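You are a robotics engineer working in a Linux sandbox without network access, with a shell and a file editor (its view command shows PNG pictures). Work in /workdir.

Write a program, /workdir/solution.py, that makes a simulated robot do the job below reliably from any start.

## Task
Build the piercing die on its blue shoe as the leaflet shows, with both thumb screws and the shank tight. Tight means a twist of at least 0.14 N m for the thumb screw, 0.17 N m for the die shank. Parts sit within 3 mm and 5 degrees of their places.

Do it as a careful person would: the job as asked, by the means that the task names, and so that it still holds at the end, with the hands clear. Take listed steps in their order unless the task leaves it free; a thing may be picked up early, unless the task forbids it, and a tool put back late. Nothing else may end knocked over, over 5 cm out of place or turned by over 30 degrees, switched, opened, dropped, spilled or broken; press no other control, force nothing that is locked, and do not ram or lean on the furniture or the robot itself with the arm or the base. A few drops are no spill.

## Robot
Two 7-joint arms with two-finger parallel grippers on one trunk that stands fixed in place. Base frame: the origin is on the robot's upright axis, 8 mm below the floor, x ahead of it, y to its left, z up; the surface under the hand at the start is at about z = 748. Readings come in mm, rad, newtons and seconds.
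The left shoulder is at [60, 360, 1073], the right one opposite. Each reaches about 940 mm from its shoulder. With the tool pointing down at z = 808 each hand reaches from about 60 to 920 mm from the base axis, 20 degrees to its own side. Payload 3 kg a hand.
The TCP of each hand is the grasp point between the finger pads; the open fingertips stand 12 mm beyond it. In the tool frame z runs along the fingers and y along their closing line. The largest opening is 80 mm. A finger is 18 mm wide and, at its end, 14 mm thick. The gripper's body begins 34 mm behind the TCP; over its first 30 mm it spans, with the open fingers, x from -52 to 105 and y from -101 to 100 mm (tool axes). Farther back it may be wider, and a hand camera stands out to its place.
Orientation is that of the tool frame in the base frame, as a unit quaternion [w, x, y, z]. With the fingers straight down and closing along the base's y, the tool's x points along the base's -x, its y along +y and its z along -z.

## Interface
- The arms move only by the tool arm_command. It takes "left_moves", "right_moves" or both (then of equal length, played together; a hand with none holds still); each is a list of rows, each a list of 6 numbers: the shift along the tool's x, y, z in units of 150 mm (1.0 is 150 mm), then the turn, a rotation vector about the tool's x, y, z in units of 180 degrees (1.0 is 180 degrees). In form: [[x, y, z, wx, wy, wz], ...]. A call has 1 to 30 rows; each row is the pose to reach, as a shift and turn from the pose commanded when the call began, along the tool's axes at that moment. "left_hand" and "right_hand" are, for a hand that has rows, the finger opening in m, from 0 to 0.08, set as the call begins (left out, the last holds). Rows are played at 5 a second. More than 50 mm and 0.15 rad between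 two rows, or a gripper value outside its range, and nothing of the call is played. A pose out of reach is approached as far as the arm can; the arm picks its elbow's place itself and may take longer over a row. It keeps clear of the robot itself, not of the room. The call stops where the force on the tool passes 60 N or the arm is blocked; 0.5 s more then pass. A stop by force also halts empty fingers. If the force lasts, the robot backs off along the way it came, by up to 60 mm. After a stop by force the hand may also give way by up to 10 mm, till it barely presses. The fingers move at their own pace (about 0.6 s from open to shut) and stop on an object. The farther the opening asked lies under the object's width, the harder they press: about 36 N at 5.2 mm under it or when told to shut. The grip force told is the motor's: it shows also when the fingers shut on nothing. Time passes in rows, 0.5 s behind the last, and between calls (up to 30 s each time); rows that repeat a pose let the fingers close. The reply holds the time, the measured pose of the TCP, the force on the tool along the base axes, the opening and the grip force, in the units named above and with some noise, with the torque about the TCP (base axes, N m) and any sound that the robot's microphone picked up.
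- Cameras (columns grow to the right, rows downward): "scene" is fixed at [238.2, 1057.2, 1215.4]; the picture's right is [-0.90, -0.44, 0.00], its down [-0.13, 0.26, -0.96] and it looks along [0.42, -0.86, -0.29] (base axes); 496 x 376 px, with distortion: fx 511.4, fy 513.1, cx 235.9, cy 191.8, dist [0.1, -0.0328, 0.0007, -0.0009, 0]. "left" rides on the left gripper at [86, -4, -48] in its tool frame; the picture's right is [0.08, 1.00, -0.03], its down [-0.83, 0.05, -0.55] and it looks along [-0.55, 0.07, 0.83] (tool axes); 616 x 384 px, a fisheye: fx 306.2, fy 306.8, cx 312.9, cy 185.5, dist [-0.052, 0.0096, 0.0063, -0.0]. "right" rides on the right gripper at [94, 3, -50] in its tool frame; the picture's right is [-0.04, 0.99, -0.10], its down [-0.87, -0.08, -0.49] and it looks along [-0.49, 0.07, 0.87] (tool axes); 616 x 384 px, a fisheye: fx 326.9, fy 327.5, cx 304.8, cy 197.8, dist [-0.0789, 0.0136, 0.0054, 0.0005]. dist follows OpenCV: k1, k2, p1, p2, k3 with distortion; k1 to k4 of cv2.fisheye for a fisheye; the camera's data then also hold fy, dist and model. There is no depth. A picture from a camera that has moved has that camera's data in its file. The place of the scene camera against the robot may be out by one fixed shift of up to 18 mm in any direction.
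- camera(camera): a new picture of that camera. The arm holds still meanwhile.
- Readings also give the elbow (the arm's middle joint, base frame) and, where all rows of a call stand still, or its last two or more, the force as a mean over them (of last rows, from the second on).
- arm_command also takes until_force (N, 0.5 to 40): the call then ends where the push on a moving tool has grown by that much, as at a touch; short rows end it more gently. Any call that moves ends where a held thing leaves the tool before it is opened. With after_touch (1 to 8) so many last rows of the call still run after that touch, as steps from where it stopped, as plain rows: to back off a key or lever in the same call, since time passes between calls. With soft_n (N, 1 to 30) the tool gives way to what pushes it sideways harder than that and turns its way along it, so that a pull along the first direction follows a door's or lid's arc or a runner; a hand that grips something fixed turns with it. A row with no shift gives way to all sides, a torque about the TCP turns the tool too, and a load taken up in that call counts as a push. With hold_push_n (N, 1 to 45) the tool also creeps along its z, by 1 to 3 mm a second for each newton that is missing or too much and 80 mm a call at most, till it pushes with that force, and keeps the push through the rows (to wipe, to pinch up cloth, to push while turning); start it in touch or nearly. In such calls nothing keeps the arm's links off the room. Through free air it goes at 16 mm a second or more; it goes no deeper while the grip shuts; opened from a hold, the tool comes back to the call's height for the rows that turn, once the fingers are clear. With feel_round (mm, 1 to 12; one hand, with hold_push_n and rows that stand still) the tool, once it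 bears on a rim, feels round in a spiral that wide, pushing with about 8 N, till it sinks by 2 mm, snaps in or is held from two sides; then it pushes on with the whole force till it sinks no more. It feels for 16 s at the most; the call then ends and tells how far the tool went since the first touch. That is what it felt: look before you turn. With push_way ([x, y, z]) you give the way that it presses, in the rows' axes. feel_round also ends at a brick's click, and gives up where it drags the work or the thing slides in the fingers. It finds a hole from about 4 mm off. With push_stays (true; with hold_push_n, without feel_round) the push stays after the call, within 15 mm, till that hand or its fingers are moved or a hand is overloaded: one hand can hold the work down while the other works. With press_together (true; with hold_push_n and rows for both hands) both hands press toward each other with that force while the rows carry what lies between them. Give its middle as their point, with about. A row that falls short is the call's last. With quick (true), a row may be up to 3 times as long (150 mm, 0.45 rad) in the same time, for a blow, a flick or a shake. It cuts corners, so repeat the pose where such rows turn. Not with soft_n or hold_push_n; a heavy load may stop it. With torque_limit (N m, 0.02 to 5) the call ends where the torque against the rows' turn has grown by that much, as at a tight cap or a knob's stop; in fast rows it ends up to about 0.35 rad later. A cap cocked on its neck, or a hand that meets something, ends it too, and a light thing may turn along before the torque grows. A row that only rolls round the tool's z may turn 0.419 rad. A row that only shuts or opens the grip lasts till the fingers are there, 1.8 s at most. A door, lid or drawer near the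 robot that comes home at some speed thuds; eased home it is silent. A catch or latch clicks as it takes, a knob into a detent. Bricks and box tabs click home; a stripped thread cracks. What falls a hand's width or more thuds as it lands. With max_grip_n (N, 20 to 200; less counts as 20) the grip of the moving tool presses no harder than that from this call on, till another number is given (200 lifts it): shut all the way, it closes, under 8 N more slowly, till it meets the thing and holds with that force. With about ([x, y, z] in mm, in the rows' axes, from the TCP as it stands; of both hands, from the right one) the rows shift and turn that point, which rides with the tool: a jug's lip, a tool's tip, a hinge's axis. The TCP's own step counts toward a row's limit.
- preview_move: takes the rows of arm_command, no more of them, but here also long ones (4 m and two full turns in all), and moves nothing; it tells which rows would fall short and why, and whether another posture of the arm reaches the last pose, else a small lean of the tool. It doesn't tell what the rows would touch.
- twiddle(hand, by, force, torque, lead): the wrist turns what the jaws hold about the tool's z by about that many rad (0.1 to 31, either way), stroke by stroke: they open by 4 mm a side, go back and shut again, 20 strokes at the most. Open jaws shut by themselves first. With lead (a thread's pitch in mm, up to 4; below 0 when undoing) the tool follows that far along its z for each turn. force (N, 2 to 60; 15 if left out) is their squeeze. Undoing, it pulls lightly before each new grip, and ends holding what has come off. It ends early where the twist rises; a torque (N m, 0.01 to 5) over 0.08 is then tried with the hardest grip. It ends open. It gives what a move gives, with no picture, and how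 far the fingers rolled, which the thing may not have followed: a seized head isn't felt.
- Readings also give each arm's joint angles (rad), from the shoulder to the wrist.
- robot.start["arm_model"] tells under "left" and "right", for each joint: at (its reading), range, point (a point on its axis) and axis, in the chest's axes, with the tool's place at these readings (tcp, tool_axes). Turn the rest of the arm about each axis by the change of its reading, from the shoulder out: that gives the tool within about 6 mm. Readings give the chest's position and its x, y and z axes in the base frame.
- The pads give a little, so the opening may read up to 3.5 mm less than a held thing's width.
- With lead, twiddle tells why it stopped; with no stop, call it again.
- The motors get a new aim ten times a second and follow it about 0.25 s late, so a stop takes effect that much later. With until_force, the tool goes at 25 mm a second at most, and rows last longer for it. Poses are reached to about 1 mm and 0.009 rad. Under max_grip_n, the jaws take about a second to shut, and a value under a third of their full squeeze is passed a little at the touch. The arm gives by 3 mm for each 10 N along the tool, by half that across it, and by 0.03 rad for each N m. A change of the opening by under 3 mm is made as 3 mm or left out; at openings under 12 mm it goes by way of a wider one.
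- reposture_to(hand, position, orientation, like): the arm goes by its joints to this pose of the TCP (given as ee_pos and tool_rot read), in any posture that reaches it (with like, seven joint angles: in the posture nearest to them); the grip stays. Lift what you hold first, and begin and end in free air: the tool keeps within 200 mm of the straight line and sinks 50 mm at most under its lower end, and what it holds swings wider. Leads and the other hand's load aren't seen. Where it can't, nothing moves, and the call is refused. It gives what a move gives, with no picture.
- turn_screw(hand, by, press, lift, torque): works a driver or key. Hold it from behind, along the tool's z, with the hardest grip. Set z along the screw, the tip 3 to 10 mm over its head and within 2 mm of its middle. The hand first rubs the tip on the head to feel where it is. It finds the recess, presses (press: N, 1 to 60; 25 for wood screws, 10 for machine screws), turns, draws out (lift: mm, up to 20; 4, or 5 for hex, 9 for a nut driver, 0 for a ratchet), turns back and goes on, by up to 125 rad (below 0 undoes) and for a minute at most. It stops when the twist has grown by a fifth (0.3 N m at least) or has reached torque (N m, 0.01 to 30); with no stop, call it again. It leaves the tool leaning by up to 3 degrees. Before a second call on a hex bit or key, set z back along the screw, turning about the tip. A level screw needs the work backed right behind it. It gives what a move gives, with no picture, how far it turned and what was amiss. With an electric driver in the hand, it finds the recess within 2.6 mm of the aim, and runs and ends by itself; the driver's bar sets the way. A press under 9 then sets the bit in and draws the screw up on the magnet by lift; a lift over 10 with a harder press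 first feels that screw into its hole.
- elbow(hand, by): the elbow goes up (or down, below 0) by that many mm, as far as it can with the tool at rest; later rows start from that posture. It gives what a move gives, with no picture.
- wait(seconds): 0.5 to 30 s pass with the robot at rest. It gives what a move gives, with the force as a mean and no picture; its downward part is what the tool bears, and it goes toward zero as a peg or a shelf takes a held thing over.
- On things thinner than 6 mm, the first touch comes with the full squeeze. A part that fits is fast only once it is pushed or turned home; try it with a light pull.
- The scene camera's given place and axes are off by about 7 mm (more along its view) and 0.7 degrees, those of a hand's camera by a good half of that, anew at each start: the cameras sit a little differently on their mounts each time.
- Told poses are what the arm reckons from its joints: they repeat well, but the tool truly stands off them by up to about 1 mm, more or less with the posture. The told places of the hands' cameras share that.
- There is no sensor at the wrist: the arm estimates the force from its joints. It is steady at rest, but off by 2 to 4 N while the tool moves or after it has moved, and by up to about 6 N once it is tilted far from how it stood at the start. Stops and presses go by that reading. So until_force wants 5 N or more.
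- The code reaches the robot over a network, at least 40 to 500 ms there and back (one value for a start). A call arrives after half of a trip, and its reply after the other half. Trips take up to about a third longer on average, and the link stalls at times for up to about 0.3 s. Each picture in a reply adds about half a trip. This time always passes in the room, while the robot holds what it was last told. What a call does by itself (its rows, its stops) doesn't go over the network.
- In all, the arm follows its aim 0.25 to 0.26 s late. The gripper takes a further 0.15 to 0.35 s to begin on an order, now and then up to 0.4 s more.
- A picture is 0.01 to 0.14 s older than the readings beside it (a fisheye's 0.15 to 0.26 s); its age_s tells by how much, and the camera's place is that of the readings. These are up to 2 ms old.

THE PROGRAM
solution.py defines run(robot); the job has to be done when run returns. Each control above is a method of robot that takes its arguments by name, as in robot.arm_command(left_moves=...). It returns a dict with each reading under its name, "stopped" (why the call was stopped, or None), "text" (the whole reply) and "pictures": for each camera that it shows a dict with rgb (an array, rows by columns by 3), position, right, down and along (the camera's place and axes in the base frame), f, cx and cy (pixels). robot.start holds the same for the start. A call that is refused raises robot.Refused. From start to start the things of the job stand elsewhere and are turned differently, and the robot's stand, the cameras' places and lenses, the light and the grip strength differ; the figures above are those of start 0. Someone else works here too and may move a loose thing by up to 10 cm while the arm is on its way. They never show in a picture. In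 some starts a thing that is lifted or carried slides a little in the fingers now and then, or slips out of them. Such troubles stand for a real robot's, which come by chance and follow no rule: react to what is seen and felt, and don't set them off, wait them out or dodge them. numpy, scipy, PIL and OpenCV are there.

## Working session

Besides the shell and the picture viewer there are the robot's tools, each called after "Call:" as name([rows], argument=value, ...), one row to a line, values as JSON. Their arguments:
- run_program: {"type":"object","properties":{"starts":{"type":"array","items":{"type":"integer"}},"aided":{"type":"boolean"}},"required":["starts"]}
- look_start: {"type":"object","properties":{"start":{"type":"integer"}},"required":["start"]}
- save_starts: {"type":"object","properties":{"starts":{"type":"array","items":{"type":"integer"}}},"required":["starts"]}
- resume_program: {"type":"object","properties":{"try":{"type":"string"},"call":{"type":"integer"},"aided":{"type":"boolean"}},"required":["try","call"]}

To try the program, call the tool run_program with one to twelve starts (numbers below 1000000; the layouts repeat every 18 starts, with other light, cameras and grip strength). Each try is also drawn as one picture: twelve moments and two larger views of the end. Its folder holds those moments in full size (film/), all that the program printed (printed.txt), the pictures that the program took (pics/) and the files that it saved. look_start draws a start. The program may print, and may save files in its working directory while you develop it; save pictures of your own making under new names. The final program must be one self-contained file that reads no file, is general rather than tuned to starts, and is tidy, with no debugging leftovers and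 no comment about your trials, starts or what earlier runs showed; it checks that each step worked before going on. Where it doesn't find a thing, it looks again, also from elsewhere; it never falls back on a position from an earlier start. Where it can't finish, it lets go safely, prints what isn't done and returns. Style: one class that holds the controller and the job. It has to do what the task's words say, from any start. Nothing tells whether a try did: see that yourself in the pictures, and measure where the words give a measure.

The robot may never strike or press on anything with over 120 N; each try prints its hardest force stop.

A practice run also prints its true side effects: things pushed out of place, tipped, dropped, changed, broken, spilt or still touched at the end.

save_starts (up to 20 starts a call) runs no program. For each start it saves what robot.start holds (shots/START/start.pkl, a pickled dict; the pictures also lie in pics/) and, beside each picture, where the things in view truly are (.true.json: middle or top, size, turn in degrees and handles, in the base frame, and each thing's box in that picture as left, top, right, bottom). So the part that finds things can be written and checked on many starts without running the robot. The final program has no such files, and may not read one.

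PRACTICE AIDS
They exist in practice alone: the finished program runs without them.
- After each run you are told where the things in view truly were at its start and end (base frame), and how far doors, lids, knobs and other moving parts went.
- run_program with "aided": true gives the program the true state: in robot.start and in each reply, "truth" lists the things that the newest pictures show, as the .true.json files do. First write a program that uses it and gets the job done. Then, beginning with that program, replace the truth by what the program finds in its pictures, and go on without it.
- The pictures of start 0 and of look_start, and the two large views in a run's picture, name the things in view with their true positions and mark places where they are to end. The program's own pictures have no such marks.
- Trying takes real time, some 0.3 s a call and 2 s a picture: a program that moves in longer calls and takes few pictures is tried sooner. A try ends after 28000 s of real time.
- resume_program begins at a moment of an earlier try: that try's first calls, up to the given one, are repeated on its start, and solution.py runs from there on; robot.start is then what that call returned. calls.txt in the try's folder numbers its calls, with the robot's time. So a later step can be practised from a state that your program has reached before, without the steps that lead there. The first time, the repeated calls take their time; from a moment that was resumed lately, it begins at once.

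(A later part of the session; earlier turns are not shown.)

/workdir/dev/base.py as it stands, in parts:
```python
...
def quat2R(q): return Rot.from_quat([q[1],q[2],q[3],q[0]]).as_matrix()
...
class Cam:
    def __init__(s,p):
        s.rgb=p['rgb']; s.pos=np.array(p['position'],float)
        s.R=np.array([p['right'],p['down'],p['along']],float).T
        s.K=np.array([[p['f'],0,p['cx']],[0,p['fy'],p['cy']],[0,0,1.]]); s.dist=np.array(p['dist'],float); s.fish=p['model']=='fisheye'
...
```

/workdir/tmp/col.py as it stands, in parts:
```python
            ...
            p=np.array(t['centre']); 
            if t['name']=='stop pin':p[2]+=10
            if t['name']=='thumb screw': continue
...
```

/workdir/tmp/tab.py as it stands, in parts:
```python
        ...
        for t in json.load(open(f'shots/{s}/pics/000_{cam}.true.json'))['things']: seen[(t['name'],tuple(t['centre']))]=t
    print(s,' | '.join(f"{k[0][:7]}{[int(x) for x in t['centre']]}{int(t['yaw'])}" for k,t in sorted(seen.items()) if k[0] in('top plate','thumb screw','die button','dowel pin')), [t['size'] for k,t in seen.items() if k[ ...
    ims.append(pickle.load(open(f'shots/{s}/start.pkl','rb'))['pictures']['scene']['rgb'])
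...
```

```bash
cd /workdir; cat > dev/p1_geometry.py <<'E'
"""Builds the piercing die D-33 with two arms, their hand cameras and their sense of force.

Lengths are in mm and angles in rad. A thing's frame lies in the middle of its upper face or
end, with z pointing out of it. The sizes below are nominal: one common scale is measured on
the shoe.
"""
from itertools import product
from types import SimpleNamespace as Record

import cv2
import numpy as np
from scipy.optimize import least_squares
from scipy.spatial.transform import Rotation

# ---------------------------------------------------------------------------- the parts

POST_SEATS = [(-60, 0), (60, 0)]
DOWEL_SEATS = [(-29, -16), (29, 16)]
SCREW_SEATS = [(-29, 16), (29, -16)]
PUNCH_SEATS = [(-9.5, 0), (9.5, 0)]
STOP_SEAT = (0, 39)


def bores(seats, diameter):
    return [(x, y, diameter / 2) for x, y in seats]


def slab(size, colour, holes):
    return Record(round=False, size=np.array(size, float), length=size[2], colour=colour,
                  holes=np.array(holes, float))


def turned(*steps):
    """A round part: from its top down, the (length, diameter, colour) of each step."""
    ends = np.cumsum([0] + [step[0] for step in steps])
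    return Record(round=True, length=ends[-1], radius=max(step[1] for step in steps) / 2,
                  steps=[(-a, -b, s[1] / 2, s[2]) for a, b, s in zip(ends, ends[1:], steps)])


CORNER_HOLES = bores(DOWEL_SEATS, 8.5) + bores(SCREW_SEATS, 7.2)
SHAPES = {
    'shoe': slab((190, 100, 24), 'blue', bores(POST_SEATS, 16) + bores(SCREW_SEATS, 6.4)
                 + bores(DOWEL_SEATS + [STOP_SEAT], 8)),
    'block': slab((190, 190, 24), 'wood', bores([(-70.5, -70.5), (-23.5, -70.5), (60, 25)], 6.5)
                  + bores([(23.5, -70.5)], 8.5)),
    'die plate': slab((80, 52, 16), 'grey', CORNER_HOLES + bores(PUNCH_SEATS, 15.3)),
    'stripper': slab((80, 52, 11), 'grey', CORNER_HOLES + bores(PUNCH_SEATS, 9)),
    'punch plate': slab((156, 44, 14), 'grey', bores(POST_SEATS, 16.6) + bores(PUNCH_SEATS, 11.5)),
    'top plate': slab((156, 44, 12), 'blue', bores(POST_SEATS, 16.6) + bores([(0, 0)], 7.4)),
    'dowel': turned((41, 8, 'steel')),
    'post': turned((118, 16, 'steel')),
    'punch': turned((4, 11, 'black'), (42, 7.5, 'black')),
    'button': turned((16, 15, 'yellow')),
    'stop pin': turned((18, 14, 'red'), (20, 8, 'steel')),
    'spring': turned((64, 27, 'yellow')),
    'screw': turned((12, 22, 'yellow'), (5, 10, 'yellow'), (33, 5.5, 'steel')),
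    'shank': turned((20, 25, 'steel'), (5, 25, 'black'), (15, 25, 'steel'), (18, 5.5, 'steel')),
}
LEAFLET_HALF_WIDTH = 215
LEAFLET_SLOPE = 0.42            # how far the leaflet leans back for each mm of height

# ---------------------------------------------------------------------------- geometry

HANDS = ('left', 'right')
OTHER = {'left': 'right', 'right': 'left'}
SIDE = {'left': 1, 'right': -1}
UP = np.array([0., 0., 1.])
DOWN = np.diag([-1., 1., -1.])  # the tool with its fingers straight down
FINGERTIP = 12.                 # how far the fingertips stand beyond the TCP


def rotation(vector):
    return Rotation.from_rotvec(vector).as_matrix()


def rotvec(matrix):
    return Rotation.from_matrix(matrix).as_rotvec()


def spin(angle):
    return rotation(np.multiply.outer(angle, UP))


def attitude(yaw, lean=0., roll=0.):
    """The tool facing yaw, with its fingers leaned that way (camera down) and rolled sideways."""
    return spin(yaw) @ rotation([0, -lean, 0]) @ rotation([roll, 0, 0]) @ DOWN


def wrap(angle):
    return (angle + np.pi) % (2 * np.pi) - np.pi


def norm(v):
    return np.linalg.norm(v, axis=-1)


def unit(v):
    return v / np.maximum(norm(v), 1e-9)[..., None]


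def heading(v):
    return np.arctan2(v[..., 1], v[..., 0])


def ramp(x, low, high):
    return np.clip((x - low) / (high - low), 0, 1)


def frame(rot=np.eye(3), pos=(0, 0, 0)):
    """A pose, or a stack of poses, as 4 x 4 matrices."""
    pose = np.zeros(np.broadcast_shapes(np.shape(rot)[:-2], np.shape(pos)[:-1]) + (4, 4))
    pose[..., :3, :3], pose[..., :3, 3], pose[..., 3, 3] = rot, pos, 1
    return pose


def shifted(pose, shift):
    return frame(pose[..., :3, :3], pose[..., :3, 3] + shift)


def placed(pose, points):
    return np.asarray(points, float) @ pose[:3, :3].T + pose[:3, 3]


def circle(radius, count, z=0.):
    a = np.arange(count) * 2 * np.pi / count
    return np.c_[radius * np.cos(a), radius * np.sin(a), np.full(count, z)]


def lattice(xs, ys, zs=(0.,)):
    return np.array(list(product(xs, ys, zs)), float)


def span(low, high, step):
    return np.linspace(low, high, int(np.ceil(abs(high - low) / step)) + 1)


def rim(half_x, half_y, step, z=0.):
    return np.vstack([lattice(span(-half_x, half_x, step), (-half_y, half_y), [z]),
                      lattice((-half_x, half_x), span(-half_y, half_y, step)[1:-1], [z])])


def hand_boxes(gap):
    """The hand as boxes (x range, y range, z range) in the tool frame, pads first."""
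    g = gap / 2
    finger = [((-9, 9), (g, g + 14), (-7, FINGERTIP)), ((-10, 10), (g + 8, g + 19), (-15, -7)),
              ((-11, 11), (g + 10, g + 26), (-34, -15))]
    boxes = [(x, sorted((s * y[0], s * y[1])), z) for x, y, z in finger for s in (1, -1)]
    return boxes + [((-22, 22), (-102, 102), (-50, -34)), ((-32, 32), (-104, 104), (-110, -50)),
                    ((-53, -22), (-17, 17), (-82, -45)), ((32, 80), (-10, 10), (-100, -66)),
                    ((74, 112), (-20, 20), (-86, -46))]

E
cat > dev/p2_vision.py <<'E'

# ---------------------------------------------------------------------------- pictures

def project(view, points, camera=None):
    """Pixels of base frame points in a hand camera's fisheye picture."""
    camera = view.camera if camera is None else camera
    return to_pixels(view, (np.asarray(points, float) - camera[:3, 3]) @ camera[:3, :3])


def to_pixels(view, local):
    radius = np.hypot(local[..., 0], local[..., 1]) + 1e-9
    angle = np.arctan2(radius, local[..., 2])
    bent = angle * np.polyval([*view.dist[::-1], 1], np.minimum(angle, 1.3) ** 2)
    return local[..., :2] * (bent / radius)[..., None] * view.focal + view.centre


def sample(image, pixels):
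    pixels = pixels.astype(np.float32)
    return cv2.remap(image, pixels[..., 0], pixels[..., 1], cv2.INTER_LINEAR)


def blank_out(mask, pixels, margin):
    hull = cv2.convexHull(np.clip(pixels, -2000, 2000).round().astype(np.int32))
    cv2.fillConvexPoly(mask, hull, 0)
    cv2.polylines(mask, [hull], True, 0, 2 * margin + 1)


def make_view(picture, hand, tool, gap):
    """A picture with its lens, its told pose and a mask of what the hand leaves free."""
    axes = np.array([picture['right'], picture['down'], picture['along']], float).T
    told = frame(Rotation.from_matrix(axes).as_matrix(), picture['position'])
    view = Record(hand=hand, tool=tool, gap=gap, told=told, camera=told, rgb=picture['rgb'],
                  dist=np.array(picture['dist']), focal=np.array([picture['f'], picture['fy']]),
                  centre=np.array([picture['cx'], picture['cy']]))
    rows, columns = np.indices(view.rgb.shape[:2])
    view.free = (np.hypot(columns - view.centre[0], rows - view.centre[1]) < 308).astype(np.float32)
    for box in hand_boxes(gap)[:7]:
        corners = lattice(*(np.linspace(*side, 5) for side in box))
        blank_out(view.free, project(view, placed(tool, corners)), 12)
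    return view


def tones(view):
    """Red against green, blue against green and brightness, all as logarithms."""
    log = np.log(cv2.GaussianBlur(view.rgb.astype(np.float32), (0, 0), 0.8) + 8)
    return np.dstack([log[..., 0] - log[..., 1], log[..., 2] - log[..., 1], log[..., 1]])


def bench_tone(tone, free):
    """The commonest greenish tone in a picture."""
    values = tone[::4, ::4][free[::4, ::4] > 0]
    values = values[values[:, 2] > 3.7]
    greenness = values[:, 0] + values[:, 1]
    green = (greenness < -0.12) & (np.abs(values[:, 0] - values[:, 1]) < 0.38)
    middle = np.median(values[green] if green.sum() > 50 else values, axis=0)
    for _ in range(4):
        weight = np.exp(-norm(values[:, :2] - middle[:2]) ** 2 / 0.005) + 1e-12
        middle = weight @ values / weight.sum()
    return middle


def colours(view):
    """How much each pixel looks like each material, judged against the green bench."""
    tone = tones(view)
    r, b, light = np.moveaxis(tone - bench_tone(tone, view.free).astype(np.float32), 2, 0)
    red = ramp(r, 0.65, 0.85)
    yellow = ramp(-b, 0.33, 0.55) * ramp(r, 0.1, 0.2) * (1 - red)
    plain = 1 - ramp(np.abs(r - b), 0.2, 0.32)
    grey = ramp(r + b, 0.1, 0.22) * plain
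    local = light - cv2.resize(cv2.medianBlur(cv2.resize(light, None, fx=1 / 12, fy=1 / 12), 5),
                               light.shape[::-1])
    return {'bench': 1 - ramp(np.hypot(r, b), 0.08, 0.17), 'red': red, 'yellow': yellow,
            'blue': ramp(b - r, 0.2, 0.32), 'grey': grey, 'light': light,
            'wood': ramp(r, 0.2, 0.3) * ramp(r - b, 0.25, 0.4) * (1 - ramp(-b, 0.5, 0.7)) * (1 - red),
            'steel': np.maximum(grey, plain * ramp(np.abs(local), 0.2, 0.4)),
            'black': ramp(-light, 0.35, 0.7) * ramp(r + b, 0, 0.15),
            'paper': grey * ramp(light, 0, 0.25)}


# ---------------------------------------------------------------------------- finding things

def resting_pose(kind, lying, scale, x, y, level, yaw):
    """The pose of a thing at rest with its middle over (x, y); lying, its top points to yaw."""
    shape = SHAPES[kind]
    if not lying:
        return frame(spin(yaw), (x, y, level + shape.length * scale))
    rot = spin(yaw) @ rotation([0, np.pi / 2, 0])
    return frame(rot, np.array([x, y, level + shape.radius * scale]) + rot[:, 2] * shape.length * scale / 2)


def stencil(kind, lying, scale, ground='bench'):
    """What a thing looks like from above: groups of (material, heights, points about its middle)."""
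    if kind == 'leaflet':
        xs = np.linspace(-1, 1, 24) * (LEAFLET_HALF_WIDTH - 10)
        ends = np.array([-1, 1]) * (LEAFLET_HALF_WIDTH + 25)
        return [('paper', (6,), lattice(xs, [6 * LEAFLET_SLOPE])),
                ('paper', (70,), lattice(xs, [70 * LEAFLET_SLOPE])),
                (ground, (0,), np.vstack([lattice(xs, [-6]), lattice(ends, [0, 3, 6])]))]
    shape = SHAPES[kind]
    top = shape.length * scale
    if not shape.round:
        x, y = shape.size[:2] * scale / 2
        return [(shape.colour, (top,), rim(x - 4, y - 4, x / 6)),
                (ground, (0, top), rim(x + 5, y + 5, x / 6)),
                ('hole', (top,), np.vstack([circle(max(r - 3.5, 0), 4) + (u, v, 0)
                                            for u, v, r in shape.holes * scale]))]
    radius = shape.radius * scale
    steps = [(a * scale, b * scale, r * scale, colour) for a, b, r, colour in shape.steps]
    if not lying:
        _, end, r, colour = steps[0]
        return [(colour, (top - 2, top + end + 2), circle(0.7 * r, 12)),
                (ground, (0, top), circle(radius + 4, 16))]
    groups = [(colour, (radius,), lattice(top / 2 + span(a - 1.5, b + 1.5, 4), (-0.5 * r, 0, 0.5 * r)))
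              for a, b, r, colour in steps]
    around = [lattice(top / 2 + span(a - 3, b + 3, 5), (-r - 5, r + 5)) for a, b, r, _ in steps]
    around.append(lattice((-top / 2 - 6, top / 2 + 6), (-3, 0, 3)))
    return groups + [(ground, (radius,), np.vstack(around))]


def plan_view(views, low, high, level, cell=2.):
    """The pictures merged into maps of a patch of the bench; layer() gives one material's map."""
    grid = np.stack(np.meshgrid(np.arange(low[0], high[0], cell), np.arange(low[1], high[1], cell),
                                [level], indexing='ij'), -1)[:, :, 0]
    materials = [colours(view) for view in views]
    layers = {}

    def one_view(view, maps, material, height):
        points = grid + UP * height
        pixels = project(view, points)
        ray = view.camera[:3, 3] - points
        weight = sample(view.free, pixels) * (ray[..., 2] / norm(ray)) ** 3 * (300 / norm(ray))
        if material != 'hole':
            return sample(maps[material], pixels), weight
        brush = cv2.getStructuringElement(cv2.MORPH_ELLIPSE, (int(22 / cell) | 1,) * 2)
        dip = cv2.morphologyEx(sample(maps['light'], pixels), cv2.MORPH_BLACKHAT, brush)
        return ramp(dip, 0.08, 0.35), weight

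    def layer(material, heights, solid):
        key = material, tuple(np.round(heights)), solid
        if key not in layers:
            total, weights = 0., 0.
            for view, maps in zip(views, materials):
                values, weight = zip(*(one_view(view, maps, material, h) for h in heights))
                weight = np.min(weight, 0)
                total = total + weight * (np.min(values, 0) if solid else np.max(values, 0))
                weights = weights + weight
            layers[key] = ((total + 0.01 * (0.2 if solid else 0.7)) / (weights + 0.01)).astype(np.float32)
        return layers[key]

    return Record(layer=layer, low=np.array(low, float), cell=cell)


def matches(plan, groups, yaws, count=4):
    """The best places (score, x, y, yaw) for a stencil; its last 'around' group is the second."""
    maps = [plan.layer(material, heights, material not in ('bench',)) for material, heights, _ in groups]
    size = np.array(maps[0].shape)
    extent = max(norm(points).max() for _, _, points in groups)
    stride = 2 if extent > 100 else 1
    near = int(max(norm(groups[0][2]).min(), 2) / plan.cell) + 1
    likely = cv2.dilate(maps[0], np.ones((2 * near + 1,) * 2, np.uint8))[::stride, ::stride] > 0.4
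    cells = np.argwhere(likely) * stride
    pad = int(extent / plan.cell) + 2
    maps = [np.pad(m, pad, mode='constant', constant_values=0.2).ravel() for m in maps]
    width = size[1] + 2 * pad
    index = (cells + pad) @ (width, 1)
    best, best_yaw = np.zeros(len(cells)), np.zeros(len(cells))
    for yaw in yaws:
        alive, score = np.arange(len(cells)), np.ones(len(cells))
        for values, (_, _, points) in zip(maps, groups):
            offsets = np.round((points @ spin(yaw).T)[:, :2] / plan.cell).astype(int) @ (width, 1)
            score = score * values[index[alive, None] + offsets].mean(1)
            alive, score = alive[score > 0.12], score[score > 0.12]
        better = score > best[alive]
        best[alive[better]], best_yaw[alive[better]] = score[better], yaw
    found = []
    while len(found) < count and len(best) and best.max() > 0:
        i = best.argmax()
        found.append((best[i], *(plan.low + cells[i] * plan.cell), best_yaw[i]))
        best[norm(cells - cells[i]) * plan.cell < max(12, extent / 2)] = 0
    return found

E
cat > tmp/t1.py <<'E'
import sys,json,glob,pickle,time; sys.path.insert(0,'dev')
exec(open('dev/p1_geometry.py').read()+open('dev/p2_vision.py').read())
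from base import quat2R
np.set_printoptions(precision=2,suppress=True,linewidth=150)
for s in range(0,36,2):
    d=pickle.load(open(f'shots/{s}/start.pkl','rb'));t0=time.time()
    views=[make_view(d['pictures'][h],h,frame(quat2R(d[h+'_tool_rot']),d[h+'_ee_pos']),80) for h in HANDS]
    plan=plan_view(views,(450,-650),(1150,600),742)
    o=[]
    for kind in('shoe','block','leaflet'):
        m=matches(plan,stencil(kind,False,.96),np.radians(np.arange(-150,-30,3)),2)
        o.append(kind+' '+' '.join(f'{a:.2f}({x:.0f},{y:.0f},{np.degrees(w)+90:.0f})' for a,x,y,w in m))
    print(s,*o,round(time.time()-t0,1))
E
python3 tmp/t1.py
```

```text
0 shoe 0.25(838,-10,18) block 0.26(774,270,-9) 0.17(818,218,-6) leaflet 0.40(986,134,-6) 0.34(1002,258,-6) 0.9
2 shoe 0.71(758,78,9) 0.15(742,10,-39) block 0.48(666,322,6) 0.17(718,278,3) leaflet 0.23(890,146,9) 0.19(910,390,-39) 0.7
4 shoe 0.36(886,22,30) 0.13(858,-90,-27) block 0.43(818,306,21) 0.18(894,362,15) leaflet 0.14(1022,-38,-9) 0.14(1026,-254,51) 0.7
6 shoe 0.67(798,114,0) block 0.38(670,386,0) 0.20(734,410,18) leaflet 0.56(894,278,9) 0.30(918,154,12) 0.7
8 shoe 0.35(814,102,-33) block 0.30(782,338,6) 0.21(738,422,51) leaflet 0.14(950,118,-6) 0.6
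10 shoe 0.61(762,-150,-12) 0.14(734,-266,-15) block 0.38(810,118,-30) 0.15(854,190,57) leaflet 0.45(938,-194,-12) 0.30(910,-318,-12) 0.8
12 shoe 0.65(726,-214,-24) 0.16(710,566,-36) block 0.49(778,126,-12) 0.17(778,226,15) leaflet 0.51(914,-270,-12) 0.33(938,-150,-12) 0.7
14 shoe 0.49(762,-30,0) block 0.58(710,218,6) 0.17(798,262,9) leaflet 0.16(970,-62,0) 0.12(1010,-306,54) 0.7
16 shoe 0.61(790,102,12) 0.13(798,-150,-30) block 0.31(682,334,12) 0.13(618,290,-36) leaflet 0.34(978,70,3) 0.28(986,-74,3) 0.7
18 shoe 0.33(838,-14,18) block 0.33(782,262,-9) 0.16(822,334,57) leaflet  0.7
20 shoe 0.43(766,78,12) block 0.43(670,322,6) 0.19(766,342,-12) leaflet  0.7
22 shoe 0.23(894,30,39) 0.13(866,-150,-36) block 0.28(818,310,21) 0.15(886,378,27) leaflet  0.7
24 shoe 0.18(814,118,0) block 0.43(666,390,0) 0.17(594,438,51) leaflet 0.13(890,282,9) 0.8
26 shoe 0.22(806,102,-33) block 0.43(774,338,6) 0.16(846,346,9) leaflet  0.7
28 shoe 0.52(770,-150,-12) 0.20(790,522,-54) block 0.51(814,118,-30) 0.17(866,174,42) leaflet 0.38(946,-206,-12) 0.32(922,-326,-12) 0.7
30 shoe 0.52(730,-206,-24) 0.13(674,566,27) block 0.27(774,130,-12) 0.15(886,146,-6) leaflet 0.31(914,-262,-6) 0.25(902,-382,-6) 0.7
32 shoe 0.37(762,-38,0) 0.12(762,-94,0) block 0.57(710,214,6) 0.17(666,294,51) leaflet 0.20(974,-70,0) 0.15(974,-202,3) 0.7
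34 shoe 0.54(786,90,12) 0.13(770,22,-39) block 0.48(678,334,12) 0.15(734,294,9) leaflet 0.14(974,42,3) 0.12(1038,330,-51) 0.7
```

```bash
cd /workdir; cat > dev/p3_fit.py <<'E'

# ---------------------------------------------------------------------------- measuring things

def solids(kind, scale):
    """Corner points of each convex piece of a thing, in its own frame."""
    shape = SHAPES[kind]
    if not shape.round:
        x, y = shape.size[:2] / 2
        return [np.vstack([rim(x, y, 12), rim(x, y, 12, -shape.length)]) * scale]
    return [np.vstack([circle(r, 16, a), circle(r, 16, b)]) * scale for a, b, r, _ in shape.steps]


def slab_outline(shape):
    """Points on a slab's holes and upper edges, their outward directions and their group."""
    points, outward = [], []
    for x, y, r in shape.holes:
        ring = circle(1, int(14 + 2 * r))
        points.append(ring * r + (x, y, 0))
        outward.append(-ring)
    on_holes = sum(map(len, points))
    x, y = shape.size[:2] / 2
    for s in (-1, 1):
        for edge, way in ((lattice(span(4 - x, x - 4, 5), [s * y]), (0, s, 0)),
                          (lattice([s * x], span(4 - y, y - 4, 4)), (s, 0, 0))):
            points.append(edge)
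            outward.append(np.tile(way, (len(edge), 1)))
    points, outward = np.vstack(points), np.vstack(outward)
    return points, np.cross(UP, outward), outward, (np.arange(len(points)) >= on_holes).astype(int)


def turned_outline(shape, eye):
    """The same for the silhouette of a round part, seen from eye in its own frame."""
    pieces = []
    toward = unit(eye * (1, 1, 0))
    for i, (a, b, r, _) in enumerate(shape.steps):
        grazing = min(r / max(norm(eye[:2]), 1e-6), 1)
        for s in (-1, 1) if grazing < 0.5 else ():
            way = toward * grazing + s * np.cross(UP, toward) * np.sqrt(1 - grazing ** 2)
            pieces += [(way * r + UP * z, UP, way) for z in span(a - 1, b + 1, 2)]
        for z, sign, j in ((a, 1, i - 1), (b, -1, i + 1)):
            if 0 <= j < len(shape.steps) and shape.steps[j][2] >= r:
                continue
            faces_eye = sign * (eye[2] - z) > 0
            pieces += [(way * r + UP * z, np.cross(UP, way), way) for way in circle(1, int(20 + 2 * r))
                       if (way @ toward < grazing) == faces_eye]
    points, tangent, outward = map(np.array, zip(*pieces))
    rays = points[:, None] + unit(eye - points)[:, None] * np.arange(-30, 31.)[:, None]
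    covered = np.zeros(len(points), bool)
    for a, b, r, _ in shape.steps:
        covered |= ((rays[..., 2] < a - 0.3) & (rays[..., 2] > b + 0.3) & (norm(rays[..., :2]) < r - 0.3)).any(1)
    return points[~covered], tangent[~covered], outward[~covered], np.ones((~covered).sum(), int)


def find_edges(view, free, kind, pose, scale, window):
    """Looks across a thing's expected outline, within window mm, for its edges in the picture."""
    shape = SHAPES[kind]
    eye = placed(np.linalg.inv(pose), view.camera[:3, 3]) / scale
    points, tangent, outward, group = turned_outline(shape, eye) if shape.round else slab_outline(shape)
    pixels, ahead, beside = (project(view, placed(pose, p * scale))
                             for p in (points, points + 0.1 * tangent, points + 0.1 * outward))
    along = unit(ahead - pixels)
    across = along[:, ::-1] * (1, -1)
    across *= np.sign(np.sum(across * (beside - pixels), 1))[:, None]
    width = max(2., window * view.focal[0] / (norm(eye) * scale))
    steps = np.arange(-np.ceil(width) - 4, np.ceil(width) + 4.1, 0.5)
    line = pixels[:, None] + across[:, None] * steps[:, None]
    image = np.sqrt(view.rgb.astype(np.float32) + 4)
    r, g, b = np.moveaxis(np.mean([sample(image, line + t * along[:, None]) for t in (-1, 0, 1)], 0), 2, 0)
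    slope = [np.gradient(cv2.GaussianBlur(channel, (13, 1), 1.8), axis=1)
             for channel in ((r + g + b) / 3, 2 * (r - g), 1.5 * (b - g))]
    strength = norm(np.dstack(slope))
    strength[group == 0] *= np.where(slope[0][group == 0] < 0, 1, 0.3)
    peaks = (strength >= np.roll(strength, 1, 1)) & (strength >= np.roll(strength, -1, 1))
    merit = strength * peaks * np.exp(-(steps / width) ** 2) * (np.abs(steps) <= width + 1)
    best, rows = np.clip(merit.argmax(1), 1, len(steps) - 2), np.arange(len(points))
    low, top, high = (strength[rows, best + i] for i in (-1, 0, 1))
    offset = steps[best] + 0.25 * (high - low) / np.maximum(2 * top - low - high, 1e-6)
    seen = sample(free, line[:, np.abs(steps) <= 3]).min(1) > 0.99
    weight = ramp(top * (merit.max(1) > 0), 0.04, 0.2)
    return Record(view=view, points=points[seen], across=across[seen], group=group[seen],
                  pixels=(pixels + across * offset[:, None])[seen], weight=weight[seen],
                  share=seen.mean())


def edge_errors(edges, pose, scale, bloom, camera=None):
    """How far each edge lies off the outline, in pixels; blur widens each group by its bloom."""
    expected = project(edges.view, placed(pose, edges.points * scale), camera)
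    return np.sum((edges.pixels - expected) * edges.across, 1) - bloom[edges.group]


def fit(views, masks, kind, pose, scale, axes, spread, windows=(4, 2, 1, 0.5)):
    """Fits a thing's outline to pictures.

    spread says how far it may move along and turn about the three axes of the pose axes, and
    how far its scale may change. The result's support is the share of the outline that was found.
    """
    spread = np.r_[spread, 0.4, 0.4]
    loose = spread > 0

    def unpack(x):
        values = np.zeros(9)
        values[loose] = x * spread[loose]
        motion = axes @ frame(rotation(values[3:6]), values[:3]) @ np.linalg.inv(axes)
        return motion @ pose, scale + values[6], values[7:]

    def errors(x):
        return np.concatenate([edge_errors(edges, *unpack(x)) for edges in found])

    x = np.zeros(loose.sum())
    for window in windows:
        found = [find_edges(view, mask, kind, *unpack(x)[:2], window) for view, mask in zip(views, masks)]
        weight = np.concatenate([edges.weight for edges in found])
        x = least_squares(lambda x: np.r_[errors(x) * weight, x], x, loss='cauchy', f_scale=max(window, 0.6)).x
    hits = (np.abs(errors(x)) < 1.2) & (weight > 0.1)
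    return Record(pose=unpack(x)[0], scale=unpack(x)[1], bloom=unpack(x)[2], edges=found,
                  support=hits.sum() / max(len(hits), 20))


def calibrated(view, correction):
    return view.told @ frame(rotation(correction[3:6]), correction[:3])


def adjust_camera(sightings, pose, scale):
    """The error of a camera's mount that best explains the shoe's edges in several pictures."""
    spread = np.array([4, 4, 4, 0.007, 0.007, 0.007, 30, 30, 30, 0.1, 0.1, 0.4, 0.4])

    def unpack(x):
        v = x * spread
        return v[:6], frame(spin(v[9]) @ pose[:3, :3], pose[:3, 3] + v[6:9]), scale + v[10], v[11:]

    def errors(x):
        correction, *shoe = unpack(x)
        return np.concatenate([edge_errors(edges, *shoe, calibrated(edges.view, correction)) * edges.weight
                               for edges in sightings] + [0.5 * x])

    return unpack(least_squares(errors, np.zeros(len(spread)), loss='soft_l1', f_scale=0.6).x)[:3]


# ---------------------------------------------------------------------------- reach and room

FULL_STRETCH = 714.             # the farthest that a wrist is sent from its shoulder


def prisms(kind, pose, scale):
    """A thing as upright prisms: rows of x, y, yaw, half length, half width, rounding and top."""
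    if kind == 'leaflet':
        return [(*placed(pose, (0, LEAFLET_SLOPE * (z - 20) + 60, 0))[:2], heading(pose[:3, 0]),
                 LEAFLET_HALF_WIDTH + 15, 60, 0, pose[2, 3] + z) for z in range(20, 320, 30)]
    shape = SHAPES[kind]
    if not shape.round:
        top = placed(pose, solids(kind, scale)[0])[:, 2].max()
        return [(*pose[:2, 3], heading(pose[:3, 0]), *shape.size[:2] * scale / 2, 0, top)]
    rows, tilt = [], norm(pose[:2, 2])
    for a, b, r, _ in shape.steps:
        ends, r = placed(pose, np.outer((a, b), UP) * scale), r * scale
        half = norm(ends[0, :2] - ends[1, :2]) / 2
        body = (half, r, 0) if tilt > 0.7 else (half, 0, r)
        rows.append((*ends.mean(0)[:2], heading(pose[:3, 2]), *body, ends[:, 2].max() + r * tilt))
    return rows


def plan_distance(points, obstacles):
    """Distance, seen from above, of each point from each prism; below zero inside it."""
    x, y, yaw, half_x, half_y, rounding, _ = np.asarray(obstacles).T
    dx, dy = points[..., 0, None] - x, points[..., 1, None] - y
    u = np.abs(dx * np.cos(yaw) + dy * np.sin(yaw)) - half_x
    v = np.abs(dy * np.cos(yaw) - dx * np.sin(yaw)) - half_y
    return np.hypot(np.maximum(u, 0), np.maximum(v, 0)) + np.minimum(np.maximum(u, v), 0) - rounding


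def hand_points(gap):
    """Points on the underside of the hand, in the tool frame."""
    points = []
    for i, (x, y, z) in enumerate(hand_boxes(gap)):
        step = 5 if i < 6 else 11
        points.append(lattice(span(*x, step), span(*y, step), z[1:]))
        points.append(lattice(x, span(*y, 2 * step), span(*z, 2 * step)[:-1]))
    return np.vstack(points)

E
cat > dev/p4_arm.py <<'E'

class Failure(Exception):
    """A step that did not work."""


class DieBuilder:
    """Drives the two arms and does the job."""

    def __init__(self, robot):
        self.robot = robot
        self.reading = robot.start
        chest = np.array(robot.start['chest position'])
        self.shoulder = {h: chest + robot.start['arm_model'][h]['point'][0] for h in HANDS}
        self.aim = {h: self.tool(h) for h in HANDS}         # the commanded pose, as far as known
        self.aim_age = {h: 1 for h in HANDS}
        self.held = {h: None for h in HANDS}
        self.parked = set()
        self.correction = {h: np.zeros(6) for h in HANDS}
        self.latest = {h: self.view_of(robot.start, h) for h in HANDS}
        self.things = []
        self.level, self.scale = 745., 0.96                 # first guesses; the survey measures both

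    # ------------------------------------------------------------------------ readings

    def tool(self, hand):
        w, x, y, z = self.reading[hand + '_tool_rot']
        return frame(Rotation.from_quat([x, y, z, w]).as_matrix(), self.reading[hand + '_ee_pos'])

    def gap(self, hand):
        return self.reading[hand + '_finger_gap']

    def force(self, hand):
        return np.array(self.reading[hand + '_contact_force'])

    def view_of(self, reply, hand):
        view = make_view(reply['pictures'][hand], hand, self.tool(hand), self.gap(hand))
        view.camera = calibrated(view, self.correction[hand])
        return view

    def picture(self, hand):
        self.latest[hand] = self.view_of(self.robot.camera(camera=hand), hand)
        return self.latest[hand]

    # ------------------------------------------------------------------------ reach and room

    def wrist(self, hand, tools):
        """Where the wrist lies when it is turned toward the shoulder, and the way to it."""
        axis = tools[..., :3, 2]
        flange = tools[..., :3, 3] - 207 * axis
        toward = self.shoulder[hand] - flange
        way = unit(toward - axis * np.sum(toward * axis, -1, keepdims=True))
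        return flange + 88 * way, way

    def stretch(self, hand, tools):
        return norm(self.wrist(hand, tools)[0] - self.shoulder[hand])

    def twist(self, hand, tools):
        """The last joint's angle from the middle of its range, anticlockwise from above."""
        way = self.wrist(hand, tools)[1]
        angle = np.arctan2(np.sum(way * tools[..., :3, 1], -1), np.sum(way * tools[..., :3, 0], -1))
        return wrap(angle + SIDE[hand] * np.pi / 4)

    def strain(self, hand, tools):
        """A cost that grows toward the limits of an arm and is infinite beyond them."""
        stretch, twist = self.stretch(hand, tools), np.abs(self.twist(hand, tools))
        cost = ramp(stretch, FULL_STRETCH - 25, FULL_STRETCH) ** 2 + 0.5 * ramp(twist, 1.9, 2.65) + 0.03 * twist
        return np.where((stretch < FULL_STRETCH) & (twist < 2.65), cost, np.inf)

    def obstacles(self, without=()):
        rows = [(0, 0, 0, 0, 0, 0, 0)]
        for thing in self.things:
            if thing.pose is not None and not any(thing is other for other in (*without, *self.held.values())):
                rows += prisms(thing.kind, thing.pose, self.scale)
        return np.array(rows)

    def load_points(self, hand):
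        part = self.held[hand]
        return placed(part.grip, np.vstack(solids(part.kind, self.scale))) if part else np.zeros((0, 3))

    def arm_balls(self, hand, tool, points):
        """The hand's points, the wrist and the forearm as centres and radii in the base frame."""
        wrist = self.wrist(hand, tool)[0]
        forearm = unit(self.shoulder[hand] + 150 * UP - wrist)
        joints = [wrist + forearm * d for d in (0, 60, 120, 180)] + [placed(tool, (0, 0, -z)) for z in (140, 200)]
        return np.vstack([placed(tool, points), joints]), np.r_[np.zeros(len(points)), 68, 62, 62, 62, 58, 55]

    def clearance(self, hand, tool, points, obstacles):
        centres, radii = self.arm_balls(hand, tool, points)
        near = obstacles[plan_distance(tool[:3, 3], obstacles) < np.where(obstacles[:, 6] > tool[2, 3] + 30, 400, 135)]
        flat = plan_distance(centres, np.vstack([obstacles[:1], near]))
        above = centres[:, 2, None] - np.r_[0, near[:, 6]]
        apart = np.hypot(np.maximum(flat, 0), np.maximum(above, 0)) + np.minimum(np.maximum(flat, above), 0)
        over_bench = centres[:len(points), 2] - self.level + np.where(points[:, 2] > -8, 50, -2)
        return min((apart - radii[:, None]).min(), over_bench.min())

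    def cheapest(self, costs, surcharge):
        """The index with the lowest cost plus surcharge(index), and that sum; few are worked out."""
        best, lowest = None, np.inf
        for i in np.argsort(costs)[:1500]:
            if costs[i] >= lowest:
                break
            total = costs[i] + surcharge(i)
            if total < lowest:
                best, lowest = i, total
        return best, lowest

    # ------------------------------------------------------------------------ moving

    def play(self, hand, poses, **options):
        """Sends poses of the tool as rows; False where the arm stopped early."""
        for first in range(0, len(poses), 30):
            part, start = poses[first:first + 30], self.aim[hand]
            steps = np.linalg.inv(start) @ np.array(part)
            rows = np.c_[steps[:, :3, 3] / 150, rotvec(steps[:, :3, :3]) / np.pi]
            self.reading = self.robot.arm_command(**{hand + '_moves': rows.tolist()}, **options)
            self.track_aim(hand, start, part[-1], options)
            if self.reading['stopped'] or 'out of reach' in self.reading['text']:
                return False
        return True

    def track_aim(self, hand, start, end, options):
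        """Rows count from the commanded pose, which the replies do not give: keep up with it."""
        tool, text = self.tool(hand), self.reading['text']
        yielding = 'hold_push_n' in options or 'soft_n' in options
        if "row's line" in text and not yielding:
            way = unit(end[:3, 3] - start[:3, 3])
            self.aim[hand] = shifted(end, way * ((tool[:3, 3] - end[:3, 3]) @ way))
        elif self.reading['stopped'] or 'out of reach' in text or yielding:
            self.aim[hand], self.aim_age[hand] = tool, 1
        else:
            self.aim[hand] = end

    def blend_aim(self, hand):
        """In free air the tool scatters about the commanded pose, which sharpens its estimate."""
        self.aim_age[hand] = min(self.aim_age[hand] + 1, 8)
        error = np.linalg.inv(self.aim[hand]) @ self.tool(hand)
        gain = 1 if norm(error[:3, 3]) > 3 else 1 / self.aim_age[hand]
        self.aim[hand] = self.aim[hand] @ frame(rotation(gain * rotvec(error[:3, :3])), gain * error[:3, 3])

    def sweep(self, hand, start, end, shares):
        """Poses between two, turning the way that the last joint's range allows."""
        def split(pose):
            axis = np.cross(-UP, pose[:3, 2])
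            swing = unit(axis) * np.arctan2(norm(axis), -pose[2, 2])
            return swing, heading(-(rotation(-swing) @ pose[:3, 0]))

        (swing, yaw), (end_swing, end_yaw) = split(start), split(end)
        twist = self.twist(hand, end) - self.twist(hand, start)
        turn = twist + wrap(end_yaw - yaw - twist)
        return [frame(rotation(swing + s * (end_swing - swing)) @ attitude(yaw + s * turn),
                      start[:3, 3] + s * (end[:3, 3] - start[:3, 3])) for s in shares]

    def path(self, hand, start, end, step=45.):
        """Rows from one pose to another that start and end gently."""
        probe = np.array(self.sweep(hand, start, end, np.linspace(0, 1, 9)))
        turn = 8 * norm(rotvec(probe[:-1, :3, :3].transpose(0, 2, 1) @ probe[1:, :3, :3])).max()
        full = max(norm(end[:3, 3] - start[:3, 3]) / step, turn / 0.14)
        speeds = np.r_[0.5, np.ones(int(np.ceil(full)) - 1), 0.5] if full > 0.3 else np.ones(1)
        return self.sweep(hand, start, end, np.cumsum(speeds) / speeds.sum())

    def move(self, hand, *goals, step=45., rest=0, **options):
        poses = []
        for start, end in zip((self.aim[hand],) + goals, goals):
            poses += self.path(hand, start, end, step)
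        return self.play(hand, poses + poses[-1:] * rest, **options)

    def shift(self, hand, way, **options):
        return self.move(hand, shifted(self.aim[hand], way), **options)

    def travel(self, hand, goal, rest=1, together=False):
        """Goes up, across and down to a pose, over everything known on the bench."""
        if not together:
            self.park(OTHER[hand])
        self.parked.discard(hand)
        start, obstacles = self.aim[hand], self.obstacles()
        points = np.vstack([hand_points(self.gap(hand)), self.load_points(hand)])
        height = max(start[2, 3], goal[2, 3])
        slant_is_free = True
        for pose in self.sweep(hand, start, goal, np.linspace(0, 1, 3 * len(self.path(hand, start, goal)))):
            centres, radii = self.arm_balls(hand, pose, points)
            beside = plan_distance(centres, obstacles) < radii[:, None] + 18
            floor = np.where(beside, obstacles[:, 6], self.level).max(1)
            lack = (floor + 15 + radii - centres[:, 2]).max()
            height, slant_is_free = max(height, pose[2, 3] + lack), slant_is_free and lack < -50
        over = [] if slant_is_free else [shifted(pose, UP * (height - pose[2, 3])) for pose in (start, goal)]
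        for attempt in range(2):
            self.move(hand, *over[attempt:], goal, rest=rest)
            if self.reading['stopped']:
                raise Failure(f'the {hand} arm was stopped on its way: {self.reading["stopped"]}')
            error = np.linalg.inv(goal) @ self.tool(hand)
            if norm(error[:3, 3]) < 4 and norm(rotvec(error[:3, :3])) < 0.03:
                return self.blend_aim(hand)
            self.blend_aim(hand)
        raise Failure(f'the {hand} arm does not reach {goal[:3, 3].round()}')

    def park(self, hand):
        if hand not in self.parked:
            home = frame(DOWN, self.shoulder[hand] + (390, 40 * SIDE[hand], -90))
            self.travel(hand, home, rest=0, together=True)
            self.parked.add(hand)

    def set_gap(self, hand, gap):
        self.play(hand, [self.aim[hand]], **{hand + '_hand': float(np.clip(gap, 0, 80)) / 1000})

E
cat > dev/p5_look.py <<'E'
    # ------------------------------------------------------------------------ looking

    def free_part(self, view, height=None, without=()):
        """The mask of a view less what the hand holds and what stands higher than height."""
        mask = view.free.copy()
        part = self.held[view.hand]
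        if part is not None and not any(part is other for other in without):
            for solid in solids(part.kind, self.scale):
                blank_out(mask, project(view, placed(view.tool @ part.grip, solid)), 8)
        for x, y, yaw, half_x, half_y, rounding, top in self.obstacles(without) if height else ():
            if top > height + 2 and half_x < LEAFLET_HALF_WIDTH:
                ring = (rim(half_x, half_y, 30)[:, None] + circle(rounding, 8)).reshape(-1, 3)
                corners = np.vstack([placed(frame(spin(yaw), (x, y, z)), ring) for z in (height, top)])
                ahead = unit(corners - view.camera[:3, 3]) @ view.camera[:3, 2] > 0.3
                if ahead.any():
                    blank_out(mask, project(view, corners[ahead]), 2)
        return mask

    def viewpoint(self, hand, points, heights=(125, 160, 200), unlike=(), like=None, room=14):
        """A pose from which the hand's camera sees points well, and otherwise than the views unlike."""
        view = self.latest[hand]
        mount = np.linalg.inv(view.tool) @ view.camera
        blind = make_view_mask(view, self.gap(hand))
        sample_view = Record(**{**vars(view), 'free': blind})
        free = cv2.erode(self.free_part(sample_view), np.ones((15, 15)), borderValue=0)
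        middle = points.mean(0)
        offsets = np.vstack([circle(r, n, z) for r, n in ((0, 1), (45, 6), (90, 10), (140, 12), (210, 12))
                             for z in heights])
        like = self.aim[hand] if like is None else like
        rots = np.array([attitude(yaw, lean) for lean in np.radians([-30, -15, 0, 15])
                         for yaw in heading(-like[:3, 0]) + np.radians(np.arange(0, 360, 20))])
        tools = frame(rots[:, None], middle + offsets - (rots @ mount[:3, 3])[:, None]).reshape(-1, 4, 4)
        tools = tools[np.isfinite(self.strain(hand, tools))]
        cameras = tools @ mount
        rays = np.einsum('nij,nmi->nmj', cameras[:, :3, :3], points - cameras[:, None, :3, 3])
        hidden = 1 - sample(free, to_pixels(view, rays)).mean(1)
        sight, bearing = cameras[:, :3, 3] - middle, unit(rays.mean(1))
        costs = (0.5 * self.strain(hand, tools) + 8 * hidden + norm(sight) / 150 + 3 * (1 - unit(sight)[:, 2])
                 + 0.5 * (1 - bearing[:, 2]) + 0.5 * norm(tools[:, :3, 2] - like[:3, 2])
                 + (0.15 if unlike else 0.5) * np.abs(self.twist(hand, tools) - self.twist(hand, like)))
        if unlike:
            costs -= 1.5 * np.min([0.7 * norm(tools[:, :3, 0] - old.tool[:3, 0])
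                                   + norm(tools[:, :3, 2] - old.tool[:3, 2])
                                   + norm(unit(sight) - unit(old.camera[:3, 3] - middle))
                                   + norm(bearing - unit(placed(np.linalg.inv(old.camera), middle)))
                                   for old in unlike], axis=0)
        obstacles = self.obstacles()
        body = np.vstack([hand_points(self.gap(hand)), self.load_points(hand)])

        def surcharge(i):
            if (self.clearance(hand, tools[i], body, obstacles) < room
                    or placed(tools[i], body)[:, 2].min() < self.ceiling):
                return np.inf
            lines = points[:, None] + (cameras[i, :3, 3] - points)[:, None] * np.linspace(0.08, 0.8, 16)[:, None]
            blocked = (plan_distance(lines, obstacles) < 1) & (lines[..., 2, None] < obstacles[:, 6])
            return 2 * blocked.any((1, 2)).mean()

        best, _ = self.cheapest(costs, surcharge)
        if best is None:
            raise Failure(f'the {hand} camera cannot be brought over {middle.round()}')
        return tools[best]

    def look(self, hand, points, **wishes):
        self.travel(hand, self.viewpoint(hand, points, **wishes), rest=3)
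        return self.picture(hand)

    # ------------------------------------------------------------------------ survey

    def overview(self, forward=0):
        """Four pictures of the bench from high above."""
        views = []
        for hand in HANDS:
            self.set_gap(hand, 80)
            for y in (70, 350):
                self.travel(hand, frame(attitude(0, -0.1), (650 + forward, y * SIDE[hand], self.level + 280)), rest=3)
                views.append(self.picture(hand))
        return views

    def find_fixtures(self, views):
        plan = plan_view(views, (450, -700), (1200, 700), self.level)
        for thing in self.things[:3]:
            found = matches(plan, stencil(thing.kind, False, self.scale), np.radians(np.arange(-180, 1, 3)), 1)
            if found:
                thing.score, x, y, yaw = found[0]
                height = SHAPES[thing.kind].length * self.scale if thing.kind in SHAPES else 0
                thing.pose = frame(spin(yaw), (x, y, self.level + height))

    def calibrate(self, hand):
        """Looks at the shoe from several sides to learn the camera's mount, the scale and the level."""
        views, sightings = [], []
        points = np.c_[SHAPES['shoe'].holes[:, :2] * 1.15, np.zeros(7)]
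        for _ in range(9):
            view = self.look(hand, placed(self.shoe.pose, points), heights=(170, 200, 235), unlike=views, room=25)
            views.append(view)
            result = fit([view], [view.free], 'shoe', self.shoe.pose, self.scale, self.shoe.pose,
                         (8, 8, 0, 0.01, 0.01, 0.05, 0.05), windows=(9, 5, 3, 2, 1, 0.5))
            self.note('calib', hand, round(result.support, 2), result.pose[:3, 3], result.scale)
            if result.support > 0.6:
                sightings += result.edges
                self.correction[hand], self.shoe.pose, self.scale = adjust_camera(sightings, self.shoe.pose, self.scale)
            if len(sightings) == 6:
                break
        if len(sightings) < 4:
            raise Failure('the shoe is not seen clearly')
        self.level = self.shoe.pose[2, 3] - SHAPES['shoe'].length * self.scale
        self.note('calibrated', hand, self.correction[hand][:3], np.degrees(self.correction[hand][3:]), self.shoe.pose[:3, 3], np.degrees(heading(self.shoe.pose[:3, 1])), self.scale, self.level)
        return views

E
python3 - <<'E'
s=open('dev/p2_vision.py').read()
old=s[s.index("    rows, columns = np.indices(view.rgb.shape[:2])"):s.index("def tones")]
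new='''    view.free = free_of_hand(view, gap)
    return view


def free_of_hand(view, gap):
    """A mask of the lens's circle less the fingers at an opening."""
    rows, columns = np.indices(view.rgb.shape[:2])
    mask = (np.hypot(columns - view.centre[0], rows - view.centre[1]) < 308).astype(np.float32)
    for box in hand_boxes(gap)[:7]:
        corners = lattice(*(np.linspace(*side, 5) for side in box))
        blank_out(mask, project(view, placed(view.tool, corners)), 16 if view.camera is view.told else 4)
    return mask


'''
s=s.replace(old,new)
s=s.replace("def make_view(picture, hand, tool, gap):","def make_view(picture, hand, tool, gap, correction=None):")
s=s.replace("    view.free = free_of_hand(view, gap)\n","    if correction is not None:\n        view.camera = calibrated(view, correction)\n    view.free = free_of_hand(view, gap)\n")
open('dev/p2_vision.py','w').write(s)
s=open('dev/p4_arm.py').read()
s=s.replace("""        view = make_view(reply['pictures'][hand], hand, self.tool(hand), self.gap(hand))
        view.camera = calibrated(view, self.correction[hand])
        return view
""","""        return make_view(reply['pictures'][hand], hand, self.tool(hand), self.gap(hand), self.correction[hand])
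""").replace("self.correction = {h: np.zeros(6) for h in HANDS}","self.correction = {h: None for h in HANDS}")
open('dev/p4_arm.py','w').write(s)
s=open('dev/p5_look.py').read()
s=s.replace("make_view_mask(","free_of_hand(")
open('dev/p5_look.py','w').write(s)
E
cat > dev/debug.py <<'E'

# ======== debug harness (not in the final file)
import pickle, time, traceback
np.set_printoptions(precision=2, suppress=True, linewidth=200)
_LOG = open('log.txt', 'w'); _T0 = time.time()
def _fmt(a):
    if isinstance(a, (float, np.floating)): return f'{a:.3f}'
    return str(a)
def _note(self, *a):
    print(f'[{self.robot.n} t{self.reading["time"]:.0f} r{time.time()-_T0:.0f}]', *map(_fmt, a), file=_LOG, flush=True)
DieBuilder.note = _note
class Spy:
    def __init__(s, robot):
        s.r = robot; s.start = robot.start; s.Refused = robot.Refused; s.n = 0; s.truth = robot.start.get('truth')
        s.f = open('trace.txt', 'w')
    def __getattr__(s, name):
        def call(**kw):
            r = getattr(s.r, name)(**kw); s.n += 1
            if 'truth' in r: s.truth = r['truth']
            h = kw.get('hand') or ('left' if 'left_moves' in kw else 'right')
            o = {k: (len(v) if k.endswith('moves') else v) for k, v in kw.items()}
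            extra = [l for l in r['text'].split('\n') if l.split(':')[0] not in s.start and 'joints allow' not in l and 'mean force' not in l and 'so far' not in l]
            st = '' if name == 'camera' else f"t{r['time']} {r[h+'_ee_pos']} F{r[h+'_contact_force']} M{r[h+'_moment']} gap {r[h+'_finger_gap']} {r[h+'_gripper_force']} q7 {r[h+'_joint angles'][6]}"
            print(s.n, name, o, st, ' | '.join(e[:230] for e in extra), file=s.f, flush=True)
            return r
        return call
_picture = DieBuilder.picture
def _pic(self, hand):
    v = _picture(self, hand); v.n = self.robot.n
    import os; os.makedirs('v', exist_ok=True)
    state = {k: x for k, x in vars(self).items() if k not in ('robot', 'latest', 'bench')}
    d = {k: x for k, x in vars(v).items() if k != 'free'}
    d['rgb'] = cv2.imencode('.png', v.rgb)[1]
    pickle.dump((d, state, self.robot.truth), open(f'v/{v.n:04d}.pkl', 'wb'))
    return v
DieBuilder.picture = _pic
E
cat > dev/t_survey.py <<'E'

def run(robot):
    b = DieBuilder(Spy(robot))
    b.things = [Record(kind=k, pose=None) for k in ('shoe', 'block', 'leaflet')]
    b.shoe = b.things[0]; b.ceiling = b.level + 140
    views = b.overview()
    b.find_fixtures(views)
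    for t in b.things: b.note(t.kind, getattr(t, 'score', 0), None if t.pose is None else (t.pose[:3, 3], np.degrees(heading(t.pose[:3, 1])).round(1)))
    for h in ('right', 'left'): b.calibrate(h)
    b.park('left')
E
cat dev/p[1-5]*.py dev/debug.py dev/t_survey.py > solution.py
```

```text
(no output)
```

Call:
run_program(starts=[4], aided=true)

```text
start 4: the program ran to its end; ended at 96 s after 38 calls; force stops 0; side effects: none; picture: runs/011_start4/film.png
truly, at the start (base frame, mm): dowel pin middle [780.0, 324.0, 770.0], turned -110.0 degrees; guide post middle [811.0, 376.0, 807.0], turned -100.0 degrees; dowel pin middle [798.0, 283.0, 770.0], turned 33.0 degrees; guide post middle [831.0, 327.0, 807.0], turned 104.0 degrees; die plate middle [874.0, -353.0, 754.0], turned 55.0 degrees; die button middle [656.0, -120.0, 754.0], turned 134.0 degrees; die button middle [679.0, 274.0, 754.0], turned 0.0 degrees; stripper plate middle [669.0, -425.0, 752.0], turned -112.0 degrees; lift spring middle [757.0, 123.0, 777.0], turned -87.0 degrees; lift spring middle [717.0, -316.0, 777.0], turned -6.0 degrees; punch plate middle [727.0, -159.0, 753.0], turned 98.0 degrees; headed punch middle [763.0, 366.0, 772.0], turned 1.0 degrees; headed punch middle [815.0, 241.0, 772.0], turned -160.0 degrees; top plate middle [862.0, -180.0, 752.0], turned -95.0 degrees; stop pin middle [819.0, -136.0, 765.0], turned 148.0 degrees; thumb screw middle [708.0, 23.0, 757.0], turned 10.0 degrees
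truly, at the end (base frame, mm): dowel pin middle [780.0, 324.0, 770.0], turned -110.0 degrees; guide post middle [811.0, 376.0, 807.0], turned -100.0 degrees; dowel pin middle [798.0, 283.0, 770.0], turned 33.0 degrees; guide post middle [831.0, 327.0, 807.0], turned 104.0 degrees; die plate middle [874.0, -353.0, 754.0], turned 55.0 degrees; die button middle [656.0, -120.0, 754.0], turned 134.0 degrees; die button middle [679.0, 274.0, 754.0], turned 0.0 degrees; stripper plate middle [669.0, -425.0, 752.0], turned -112.0 degrees; lift spring middle [757.0, 123.0, 777.0], turned -87.0 degrees; lift spring middle [717.0, -316.0, 777.0], turned -6.0 degrees; punch plate middle [727.0, -159.0, 753.0], turned 98.0 degrees; headed punch middle [763.0, 366.0, 772.0], turned 1.0 degrees; headed punch middle [815.0, 241.0, 772.0], turned -160.0 degrees; top plate middle [862.0, -180.0, 752.0], turned -95.0 degrees; stop pin middle [819.0, -136.0, 765.0], turned 148.0 degrees; thumb screw middle [708.0, 23.0, 757.0], turned 10.0 degrees
```

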